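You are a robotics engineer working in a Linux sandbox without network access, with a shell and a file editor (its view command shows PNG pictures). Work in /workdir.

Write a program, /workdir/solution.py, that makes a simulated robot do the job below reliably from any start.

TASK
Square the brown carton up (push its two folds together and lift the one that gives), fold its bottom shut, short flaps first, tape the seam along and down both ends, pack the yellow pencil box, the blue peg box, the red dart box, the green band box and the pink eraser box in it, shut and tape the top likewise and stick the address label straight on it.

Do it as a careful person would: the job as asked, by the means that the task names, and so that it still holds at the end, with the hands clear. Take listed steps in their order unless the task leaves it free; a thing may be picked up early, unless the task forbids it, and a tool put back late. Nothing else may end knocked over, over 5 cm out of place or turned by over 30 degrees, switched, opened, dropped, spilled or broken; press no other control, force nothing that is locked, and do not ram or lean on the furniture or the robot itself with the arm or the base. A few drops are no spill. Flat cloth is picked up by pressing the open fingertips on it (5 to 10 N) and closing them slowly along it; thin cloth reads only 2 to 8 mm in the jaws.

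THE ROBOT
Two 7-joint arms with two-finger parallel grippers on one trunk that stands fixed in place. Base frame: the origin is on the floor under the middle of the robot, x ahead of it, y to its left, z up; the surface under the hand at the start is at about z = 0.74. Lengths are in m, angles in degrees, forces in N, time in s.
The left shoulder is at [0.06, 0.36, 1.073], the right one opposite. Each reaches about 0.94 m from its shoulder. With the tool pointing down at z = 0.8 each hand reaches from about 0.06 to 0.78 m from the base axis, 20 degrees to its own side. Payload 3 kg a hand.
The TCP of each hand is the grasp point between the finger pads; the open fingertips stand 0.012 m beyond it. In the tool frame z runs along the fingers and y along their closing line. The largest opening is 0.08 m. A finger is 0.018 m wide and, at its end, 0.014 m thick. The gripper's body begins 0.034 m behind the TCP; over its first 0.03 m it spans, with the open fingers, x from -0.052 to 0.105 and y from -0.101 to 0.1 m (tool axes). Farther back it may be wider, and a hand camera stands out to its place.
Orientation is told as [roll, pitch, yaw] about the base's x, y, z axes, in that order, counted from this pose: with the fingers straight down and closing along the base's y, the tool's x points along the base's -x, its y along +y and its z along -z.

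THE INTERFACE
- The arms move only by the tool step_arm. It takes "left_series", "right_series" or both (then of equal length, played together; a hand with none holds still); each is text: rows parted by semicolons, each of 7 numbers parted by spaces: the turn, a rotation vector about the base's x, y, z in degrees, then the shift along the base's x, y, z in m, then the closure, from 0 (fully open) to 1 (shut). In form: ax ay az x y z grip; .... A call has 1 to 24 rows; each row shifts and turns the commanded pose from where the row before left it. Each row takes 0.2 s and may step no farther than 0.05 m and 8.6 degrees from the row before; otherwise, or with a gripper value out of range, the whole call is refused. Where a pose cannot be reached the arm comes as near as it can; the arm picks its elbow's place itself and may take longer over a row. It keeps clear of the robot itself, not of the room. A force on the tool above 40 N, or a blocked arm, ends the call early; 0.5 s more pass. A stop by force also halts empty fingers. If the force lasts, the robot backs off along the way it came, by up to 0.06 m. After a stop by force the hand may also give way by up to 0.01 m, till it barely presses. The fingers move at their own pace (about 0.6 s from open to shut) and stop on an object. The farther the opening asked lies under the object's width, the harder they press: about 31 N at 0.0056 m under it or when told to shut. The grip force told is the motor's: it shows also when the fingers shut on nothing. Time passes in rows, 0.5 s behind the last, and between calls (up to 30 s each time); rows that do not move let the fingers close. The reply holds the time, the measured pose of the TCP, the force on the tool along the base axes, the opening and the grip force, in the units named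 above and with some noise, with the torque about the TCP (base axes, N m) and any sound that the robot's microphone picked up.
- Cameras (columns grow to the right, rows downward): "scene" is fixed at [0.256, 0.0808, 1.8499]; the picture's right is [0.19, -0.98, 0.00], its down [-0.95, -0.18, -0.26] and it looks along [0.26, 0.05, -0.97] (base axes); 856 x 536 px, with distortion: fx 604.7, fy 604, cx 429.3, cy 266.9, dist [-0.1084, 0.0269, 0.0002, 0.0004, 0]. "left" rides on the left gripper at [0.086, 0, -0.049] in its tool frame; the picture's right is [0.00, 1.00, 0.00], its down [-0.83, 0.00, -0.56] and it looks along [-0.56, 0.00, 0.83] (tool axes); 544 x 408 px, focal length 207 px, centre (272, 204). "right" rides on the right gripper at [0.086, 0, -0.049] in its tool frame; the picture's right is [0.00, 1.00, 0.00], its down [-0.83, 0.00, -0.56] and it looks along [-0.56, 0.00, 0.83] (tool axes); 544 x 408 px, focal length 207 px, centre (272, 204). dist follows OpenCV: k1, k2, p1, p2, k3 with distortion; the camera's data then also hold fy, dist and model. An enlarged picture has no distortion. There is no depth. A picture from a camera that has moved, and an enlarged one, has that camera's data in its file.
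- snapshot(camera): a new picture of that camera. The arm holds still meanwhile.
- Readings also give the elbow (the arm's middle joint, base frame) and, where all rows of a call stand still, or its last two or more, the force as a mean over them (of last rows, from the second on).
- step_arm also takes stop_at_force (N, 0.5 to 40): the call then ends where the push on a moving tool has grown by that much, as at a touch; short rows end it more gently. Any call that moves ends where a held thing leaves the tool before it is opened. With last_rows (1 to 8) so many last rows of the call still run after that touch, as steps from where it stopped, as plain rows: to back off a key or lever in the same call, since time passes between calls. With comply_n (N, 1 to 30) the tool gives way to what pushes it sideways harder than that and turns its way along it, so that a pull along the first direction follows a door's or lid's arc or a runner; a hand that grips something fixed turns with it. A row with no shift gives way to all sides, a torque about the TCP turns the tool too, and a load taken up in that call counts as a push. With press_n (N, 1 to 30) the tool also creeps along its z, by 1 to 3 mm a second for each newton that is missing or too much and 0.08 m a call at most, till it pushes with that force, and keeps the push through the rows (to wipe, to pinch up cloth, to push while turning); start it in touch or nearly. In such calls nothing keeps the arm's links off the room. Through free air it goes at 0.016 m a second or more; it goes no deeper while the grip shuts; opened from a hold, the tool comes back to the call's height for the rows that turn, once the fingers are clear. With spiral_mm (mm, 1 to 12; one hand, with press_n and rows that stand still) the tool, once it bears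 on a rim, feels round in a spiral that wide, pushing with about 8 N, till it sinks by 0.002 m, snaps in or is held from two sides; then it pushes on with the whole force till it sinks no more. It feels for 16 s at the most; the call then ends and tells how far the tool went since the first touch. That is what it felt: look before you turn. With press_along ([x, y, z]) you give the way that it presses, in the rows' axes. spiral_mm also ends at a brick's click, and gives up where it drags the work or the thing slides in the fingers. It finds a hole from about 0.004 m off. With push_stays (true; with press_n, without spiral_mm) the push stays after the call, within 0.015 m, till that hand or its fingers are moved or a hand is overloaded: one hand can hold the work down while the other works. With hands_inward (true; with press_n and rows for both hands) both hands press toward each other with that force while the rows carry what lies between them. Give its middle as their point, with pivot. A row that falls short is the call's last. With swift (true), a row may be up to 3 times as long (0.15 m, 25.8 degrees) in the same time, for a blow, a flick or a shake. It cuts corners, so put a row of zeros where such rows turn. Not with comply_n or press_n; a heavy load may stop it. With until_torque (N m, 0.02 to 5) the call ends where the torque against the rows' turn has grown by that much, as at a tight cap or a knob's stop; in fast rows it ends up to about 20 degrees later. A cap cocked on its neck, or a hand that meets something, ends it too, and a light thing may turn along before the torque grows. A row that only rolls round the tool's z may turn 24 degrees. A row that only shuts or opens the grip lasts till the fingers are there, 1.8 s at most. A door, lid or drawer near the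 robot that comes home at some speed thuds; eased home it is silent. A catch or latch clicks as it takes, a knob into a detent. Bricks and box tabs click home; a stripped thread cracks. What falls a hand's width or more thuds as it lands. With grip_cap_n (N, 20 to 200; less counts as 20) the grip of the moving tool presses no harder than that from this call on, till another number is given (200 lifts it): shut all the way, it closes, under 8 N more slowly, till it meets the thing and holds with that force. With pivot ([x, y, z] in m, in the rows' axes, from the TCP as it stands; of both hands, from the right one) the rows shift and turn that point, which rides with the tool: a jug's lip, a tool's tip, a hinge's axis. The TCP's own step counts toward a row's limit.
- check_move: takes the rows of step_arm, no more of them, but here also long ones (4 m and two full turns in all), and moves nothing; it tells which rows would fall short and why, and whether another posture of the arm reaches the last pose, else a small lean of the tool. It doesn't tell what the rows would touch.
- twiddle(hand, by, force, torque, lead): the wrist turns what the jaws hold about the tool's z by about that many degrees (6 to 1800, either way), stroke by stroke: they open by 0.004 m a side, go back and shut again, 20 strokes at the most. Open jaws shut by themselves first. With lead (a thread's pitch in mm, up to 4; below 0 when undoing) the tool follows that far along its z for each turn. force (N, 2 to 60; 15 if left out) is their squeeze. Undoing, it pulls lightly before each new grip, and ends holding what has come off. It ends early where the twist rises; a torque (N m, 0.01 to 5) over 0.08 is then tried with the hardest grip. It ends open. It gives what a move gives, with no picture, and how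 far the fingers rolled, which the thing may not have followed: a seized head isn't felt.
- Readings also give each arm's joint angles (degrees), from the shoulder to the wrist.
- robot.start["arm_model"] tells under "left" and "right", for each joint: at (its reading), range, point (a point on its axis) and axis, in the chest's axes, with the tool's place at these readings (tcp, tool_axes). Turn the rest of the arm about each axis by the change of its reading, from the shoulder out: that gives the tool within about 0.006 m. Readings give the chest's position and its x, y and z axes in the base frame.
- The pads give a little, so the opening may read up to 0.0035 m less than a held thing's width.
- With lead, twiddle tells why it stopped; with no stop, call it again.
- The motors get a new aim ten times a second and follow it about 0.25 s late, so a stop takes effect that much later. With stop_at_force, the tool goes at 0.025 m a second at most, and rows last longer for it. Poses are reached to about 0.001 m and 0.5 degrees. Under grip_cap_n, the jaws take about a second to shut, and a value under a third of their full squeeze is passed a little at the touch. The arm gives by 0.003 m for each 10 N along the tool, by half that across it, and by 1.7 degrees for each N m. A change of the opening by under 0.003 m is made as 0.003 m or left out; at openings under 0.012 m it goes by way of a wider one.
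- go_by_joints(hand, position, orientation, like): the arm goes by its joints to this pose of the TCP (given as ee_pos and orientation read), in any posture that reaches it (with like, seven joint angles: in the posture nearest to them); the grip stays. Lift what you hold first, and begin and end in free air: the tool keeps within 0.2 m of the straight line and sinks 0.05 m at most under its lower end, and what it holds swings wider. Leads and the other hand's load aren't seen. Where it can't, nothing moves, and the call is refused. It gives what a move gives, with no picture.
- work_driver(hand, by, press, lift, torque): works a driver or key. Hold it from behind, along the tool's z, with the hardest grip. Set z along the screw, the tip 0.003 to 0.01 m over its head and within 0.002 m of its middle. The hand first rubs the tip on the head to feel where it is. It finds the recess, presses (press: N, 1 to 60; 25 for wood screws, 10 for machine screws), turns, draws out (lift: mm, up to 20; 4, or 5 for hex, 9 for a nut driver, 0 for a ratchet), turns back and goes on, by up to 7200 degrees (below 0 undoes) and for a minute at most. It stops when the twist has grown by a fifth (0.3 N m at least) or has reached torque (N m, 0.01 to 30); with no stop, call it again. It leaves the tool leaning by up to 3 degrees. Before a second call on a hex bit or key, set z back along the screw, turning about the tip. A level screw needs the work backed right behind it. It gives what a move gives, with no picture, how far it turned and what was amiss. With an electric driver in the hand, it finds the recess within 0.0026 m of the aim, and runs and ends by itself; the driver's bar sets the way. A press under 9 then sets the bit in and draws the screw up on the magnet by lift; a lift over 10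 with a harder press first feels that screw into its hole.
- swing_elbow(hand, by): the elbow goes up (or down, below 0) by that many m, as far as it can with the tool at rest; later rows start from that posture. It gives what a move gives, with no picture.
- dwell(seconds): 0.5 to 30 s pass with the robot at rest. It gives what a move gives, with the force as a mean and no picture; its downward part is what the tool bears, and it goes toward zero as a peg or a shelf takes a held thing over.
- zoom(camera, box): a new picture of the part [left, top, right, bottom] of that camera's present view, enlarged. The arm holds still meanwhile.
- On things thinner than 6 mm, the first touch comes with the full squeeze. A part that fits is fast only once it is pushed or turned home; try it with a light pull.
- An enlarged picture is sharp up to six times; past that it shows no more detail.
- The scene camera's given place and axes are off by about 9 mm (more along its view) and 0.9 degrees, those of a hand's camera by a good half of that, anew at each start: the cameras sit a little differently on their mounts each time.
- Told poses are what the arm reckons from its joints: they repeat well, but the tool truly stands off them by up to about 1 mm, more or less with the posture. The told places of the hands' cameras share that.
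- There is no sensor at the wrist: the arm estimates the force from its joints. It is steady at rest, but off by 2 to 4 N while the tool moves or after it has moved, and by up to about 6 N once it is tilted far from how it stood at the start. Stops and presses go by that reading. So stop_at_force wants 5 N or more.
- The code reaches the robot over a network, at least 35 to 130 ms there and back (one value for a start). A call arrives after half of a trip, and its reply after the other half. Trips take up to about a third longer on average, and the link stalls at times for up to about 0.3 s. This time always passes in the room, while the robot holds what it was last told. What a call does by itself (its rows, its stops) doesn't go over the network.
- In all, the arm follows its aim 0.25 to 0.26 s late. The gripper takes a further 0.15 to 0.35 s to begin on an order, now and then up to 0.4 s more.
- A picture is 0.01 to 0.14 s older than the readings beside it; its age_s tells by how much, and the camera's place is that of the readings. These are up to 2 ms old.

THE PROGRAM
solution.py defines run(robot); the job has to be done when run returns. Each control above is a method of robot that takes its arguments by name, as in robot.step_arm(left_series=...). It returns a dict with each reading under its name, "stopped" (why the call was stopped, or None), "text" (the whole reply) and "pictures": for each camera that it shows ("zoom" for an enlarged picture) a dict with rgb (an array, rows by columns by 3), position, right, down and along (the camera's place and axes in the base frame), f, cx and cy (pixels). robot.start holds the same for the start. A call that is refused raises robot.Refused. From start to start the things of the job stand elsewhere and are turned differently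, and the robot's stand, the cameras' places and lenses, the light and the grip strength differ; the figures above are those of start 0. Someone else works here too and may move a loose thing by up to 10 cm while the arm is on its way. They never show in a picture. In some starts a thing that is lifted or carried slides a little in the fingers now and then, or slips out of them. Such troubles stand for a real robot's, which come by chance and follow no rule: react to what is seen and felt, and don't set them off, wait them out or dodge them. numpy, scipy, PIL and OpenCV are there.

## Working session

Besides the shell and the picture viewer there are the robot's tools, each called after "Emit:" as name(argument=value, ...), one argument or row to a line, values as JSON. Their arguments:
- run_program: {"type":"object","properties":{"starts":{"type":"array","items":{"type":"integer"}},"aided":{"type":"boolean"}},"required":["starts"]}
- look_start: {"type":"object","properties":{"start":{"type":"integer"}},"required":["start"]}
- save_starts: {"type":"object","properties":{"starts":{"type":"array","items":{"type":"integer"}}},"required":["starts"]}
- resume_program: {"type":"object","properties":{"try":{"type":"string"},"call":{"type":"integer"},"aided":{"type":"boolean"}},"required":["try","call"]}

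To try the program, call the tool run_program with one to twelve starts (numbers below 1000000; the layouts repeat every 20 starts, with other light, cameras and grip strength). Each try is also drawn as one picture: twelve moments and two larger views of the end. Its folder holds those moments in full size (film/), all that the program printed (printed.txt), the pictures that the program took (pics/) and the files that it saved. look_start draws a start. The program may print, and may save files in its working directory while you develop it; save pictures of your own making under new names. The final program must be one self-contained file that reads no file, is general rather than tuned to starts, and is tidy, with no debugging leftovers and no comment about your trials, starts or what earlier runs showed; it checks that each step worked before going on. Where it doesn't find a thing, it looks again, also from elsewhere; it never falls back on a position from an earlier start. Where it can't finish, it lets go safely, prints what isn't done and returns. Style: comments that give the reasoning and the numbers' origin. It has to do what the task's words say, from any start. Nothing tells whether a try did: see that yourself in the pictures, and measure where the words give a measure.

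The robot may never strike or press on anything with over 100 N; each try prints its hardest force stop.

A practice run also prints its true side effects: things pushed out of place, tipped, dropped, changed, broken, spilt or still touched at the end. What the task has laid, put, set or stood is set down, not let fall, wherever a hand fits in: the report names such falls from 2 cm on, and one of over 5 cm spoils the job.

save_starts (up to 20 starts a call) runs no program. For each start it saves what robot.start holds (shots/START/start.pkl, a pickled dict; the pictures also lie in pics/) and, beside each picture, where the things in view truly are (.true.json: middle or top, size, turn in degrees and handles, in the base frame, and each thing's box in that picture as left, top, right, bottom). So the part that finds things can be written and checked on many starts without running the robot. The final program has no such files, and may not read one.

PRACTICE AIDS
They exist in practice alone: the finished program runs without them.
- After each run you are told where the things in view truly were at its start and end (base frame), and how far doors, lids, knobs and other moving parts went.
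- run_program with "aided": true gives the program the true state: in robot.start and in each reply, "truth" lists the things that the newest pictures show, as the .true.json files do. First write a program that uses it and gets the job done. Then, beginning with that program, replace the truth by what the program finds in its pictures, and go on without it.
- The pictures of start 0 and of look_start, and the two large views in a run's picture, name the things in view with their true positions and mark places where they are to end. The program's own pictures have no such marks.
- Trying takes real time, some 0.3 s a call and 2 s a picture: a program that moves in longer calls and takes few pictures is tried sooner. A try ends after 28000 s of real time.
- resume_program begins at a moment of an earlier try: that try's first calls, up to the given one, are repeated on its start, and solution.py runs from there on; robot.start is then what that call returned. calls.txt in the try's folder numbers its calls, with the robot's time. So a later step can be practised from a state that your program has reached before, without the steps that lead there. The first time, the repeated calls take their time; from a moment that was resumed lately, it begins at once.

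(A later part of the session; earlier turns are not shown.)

View /workdir/pics/m.png

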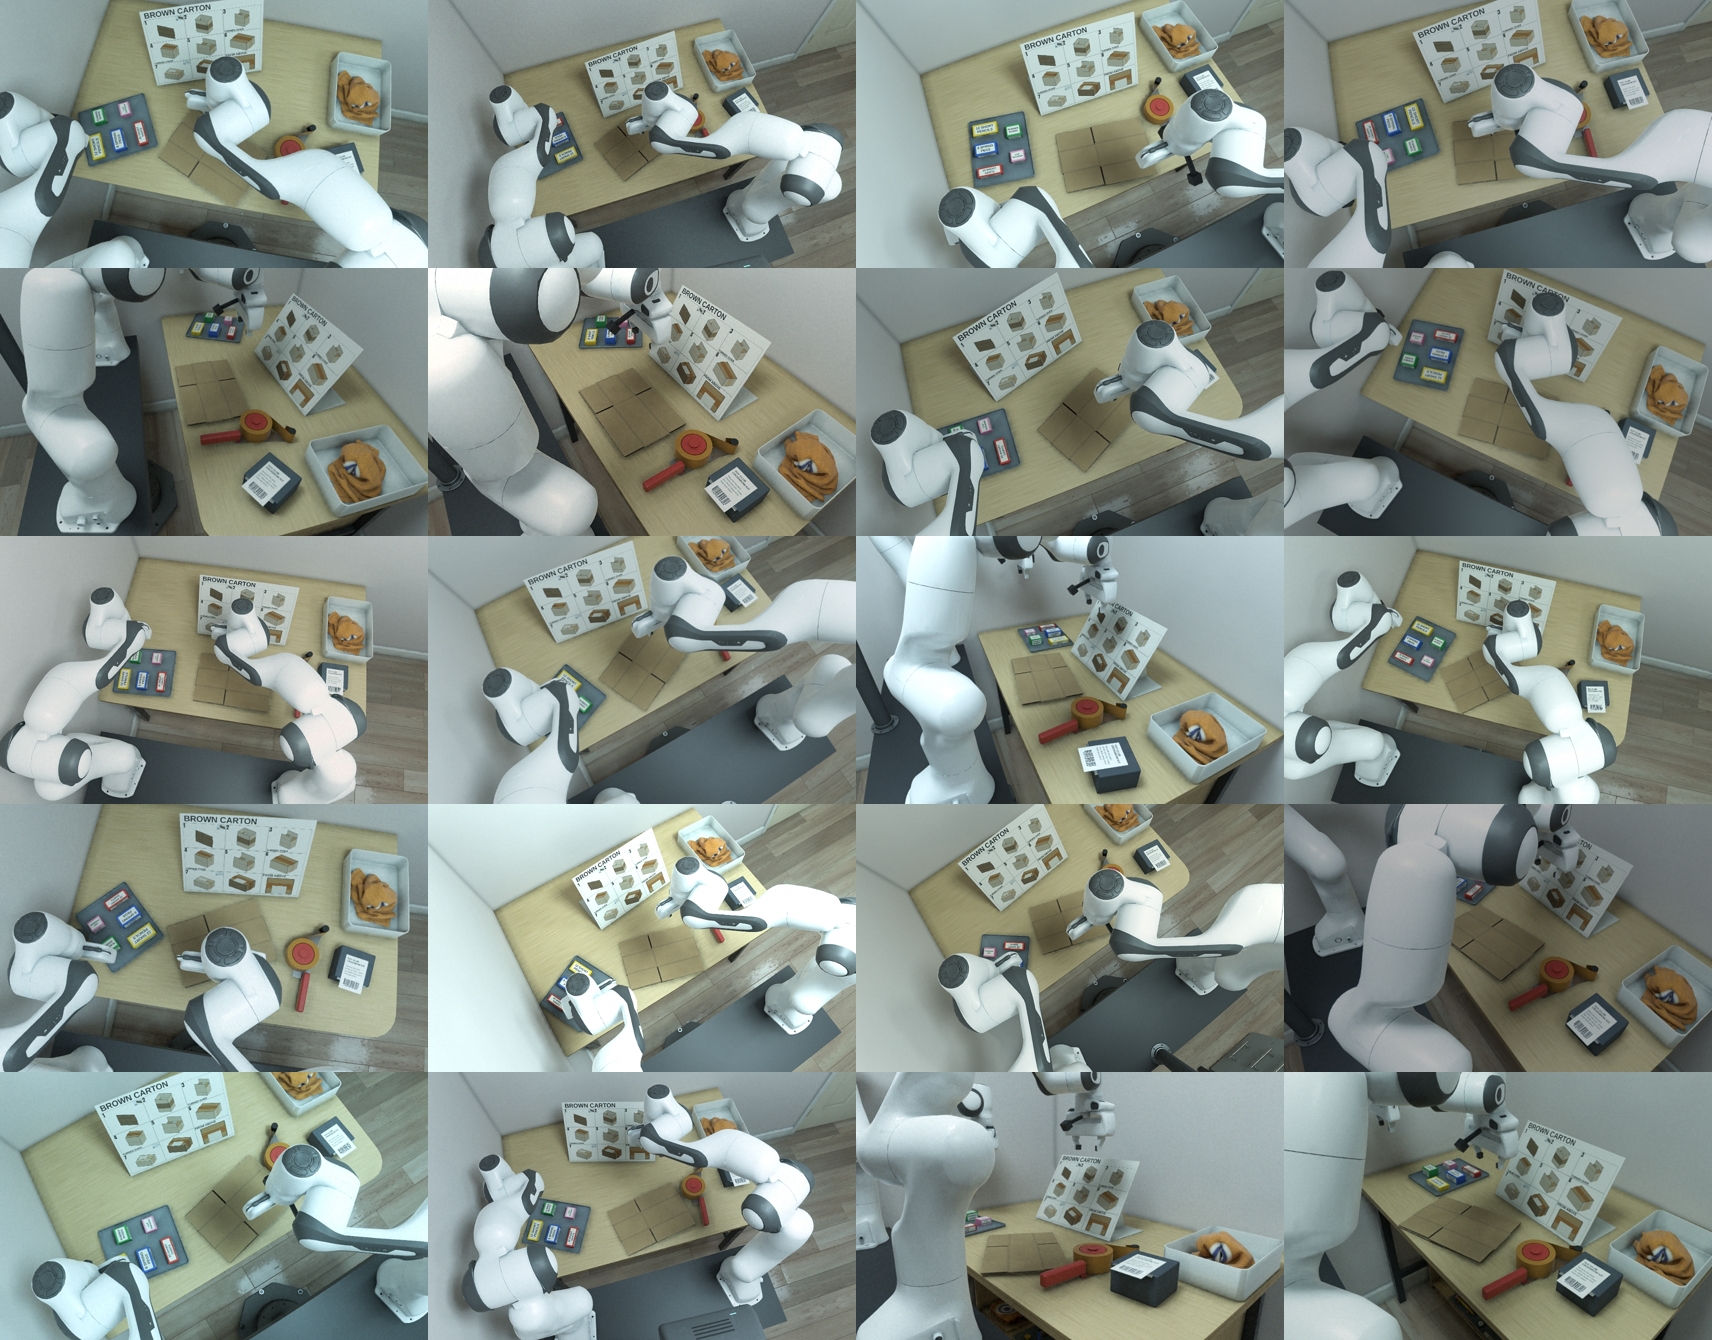

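```bash
cd /workdir; python3 - <<'E'
from PIL import Image
import glob,json
for r in('060','062','047','044'):
  for f in sorted(glob.glob(f'runs/{r}_start8/pics/*zoom.png'))[-6:]:
    j=json.load(open(f[:-3]+'json')); print(f,Image.open(f).size,j['f'],j['cx'],j['cy'])
E
grep zoom runs/062_start8/calls.txt | tail -3; python3 dev/mont.py 060 3 560 -6:
```

```text
runs/060_start8/pics/198_zoom.png (544, 408) 243.9 296.8 167.4
runs/060_start8/pics/201_zoom.png (544, 408) 254.2 224.1 157.3
runs/060_start8/pics/203_zoom.png (544, 408) 246.1 226.8 165.3
runs/060_start8/pics/205_zoom.png (544, 408) 236.4 238.9 174.9
runs/060_start8/pics/207_zoom.png (544, 408) 221.5 252.7 189.5
runs/060_start8/pics/208_zoom.png (856, 537) 2888.4 -624.4 67.5
runs/062_start8/pics/225_zoom.png (544, 408) 258.1 207.1 204.6
runs/062_start8/pics/227_zoom.png (544, 408) 269.7 195.7 212.5
runs/062_start8/pics/229_zoom.png (544, 408) 282.0 184.1 221.0
runs/062_start8/pics/231_zoom.png (544, 408) 296.9 195.2 292.8
runs/062_start8/pics/236_zoom.png (544, 408) 248.4 217.4 245.0
runs/062_start8/pics/238_zoom.png (856, 537) 3878.1 548.9 327.1
runs/047_start8/pics/167_zoom.png (856, 537) 3794.7 607.7 116.0
runs/047_start8/pics/170_zoom.png (544, 408) 328.1 274.4 201.6
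runs/044_start8/pics/158_zoom.png (856, 537) 3752.4 620.2 62.8
runs/044_start8/pics/164_zoom.png (856, 537) 3794.7 607.7 116.0
runs/044_start8/pics/166_zoom.png (544, 408) 329.0 270.4 200.8
188 252.6 s zoom
192 258.1 s zoom
194 258.2 s zoom
/workdir/runs/060_start8 6 (1680, 840)
```

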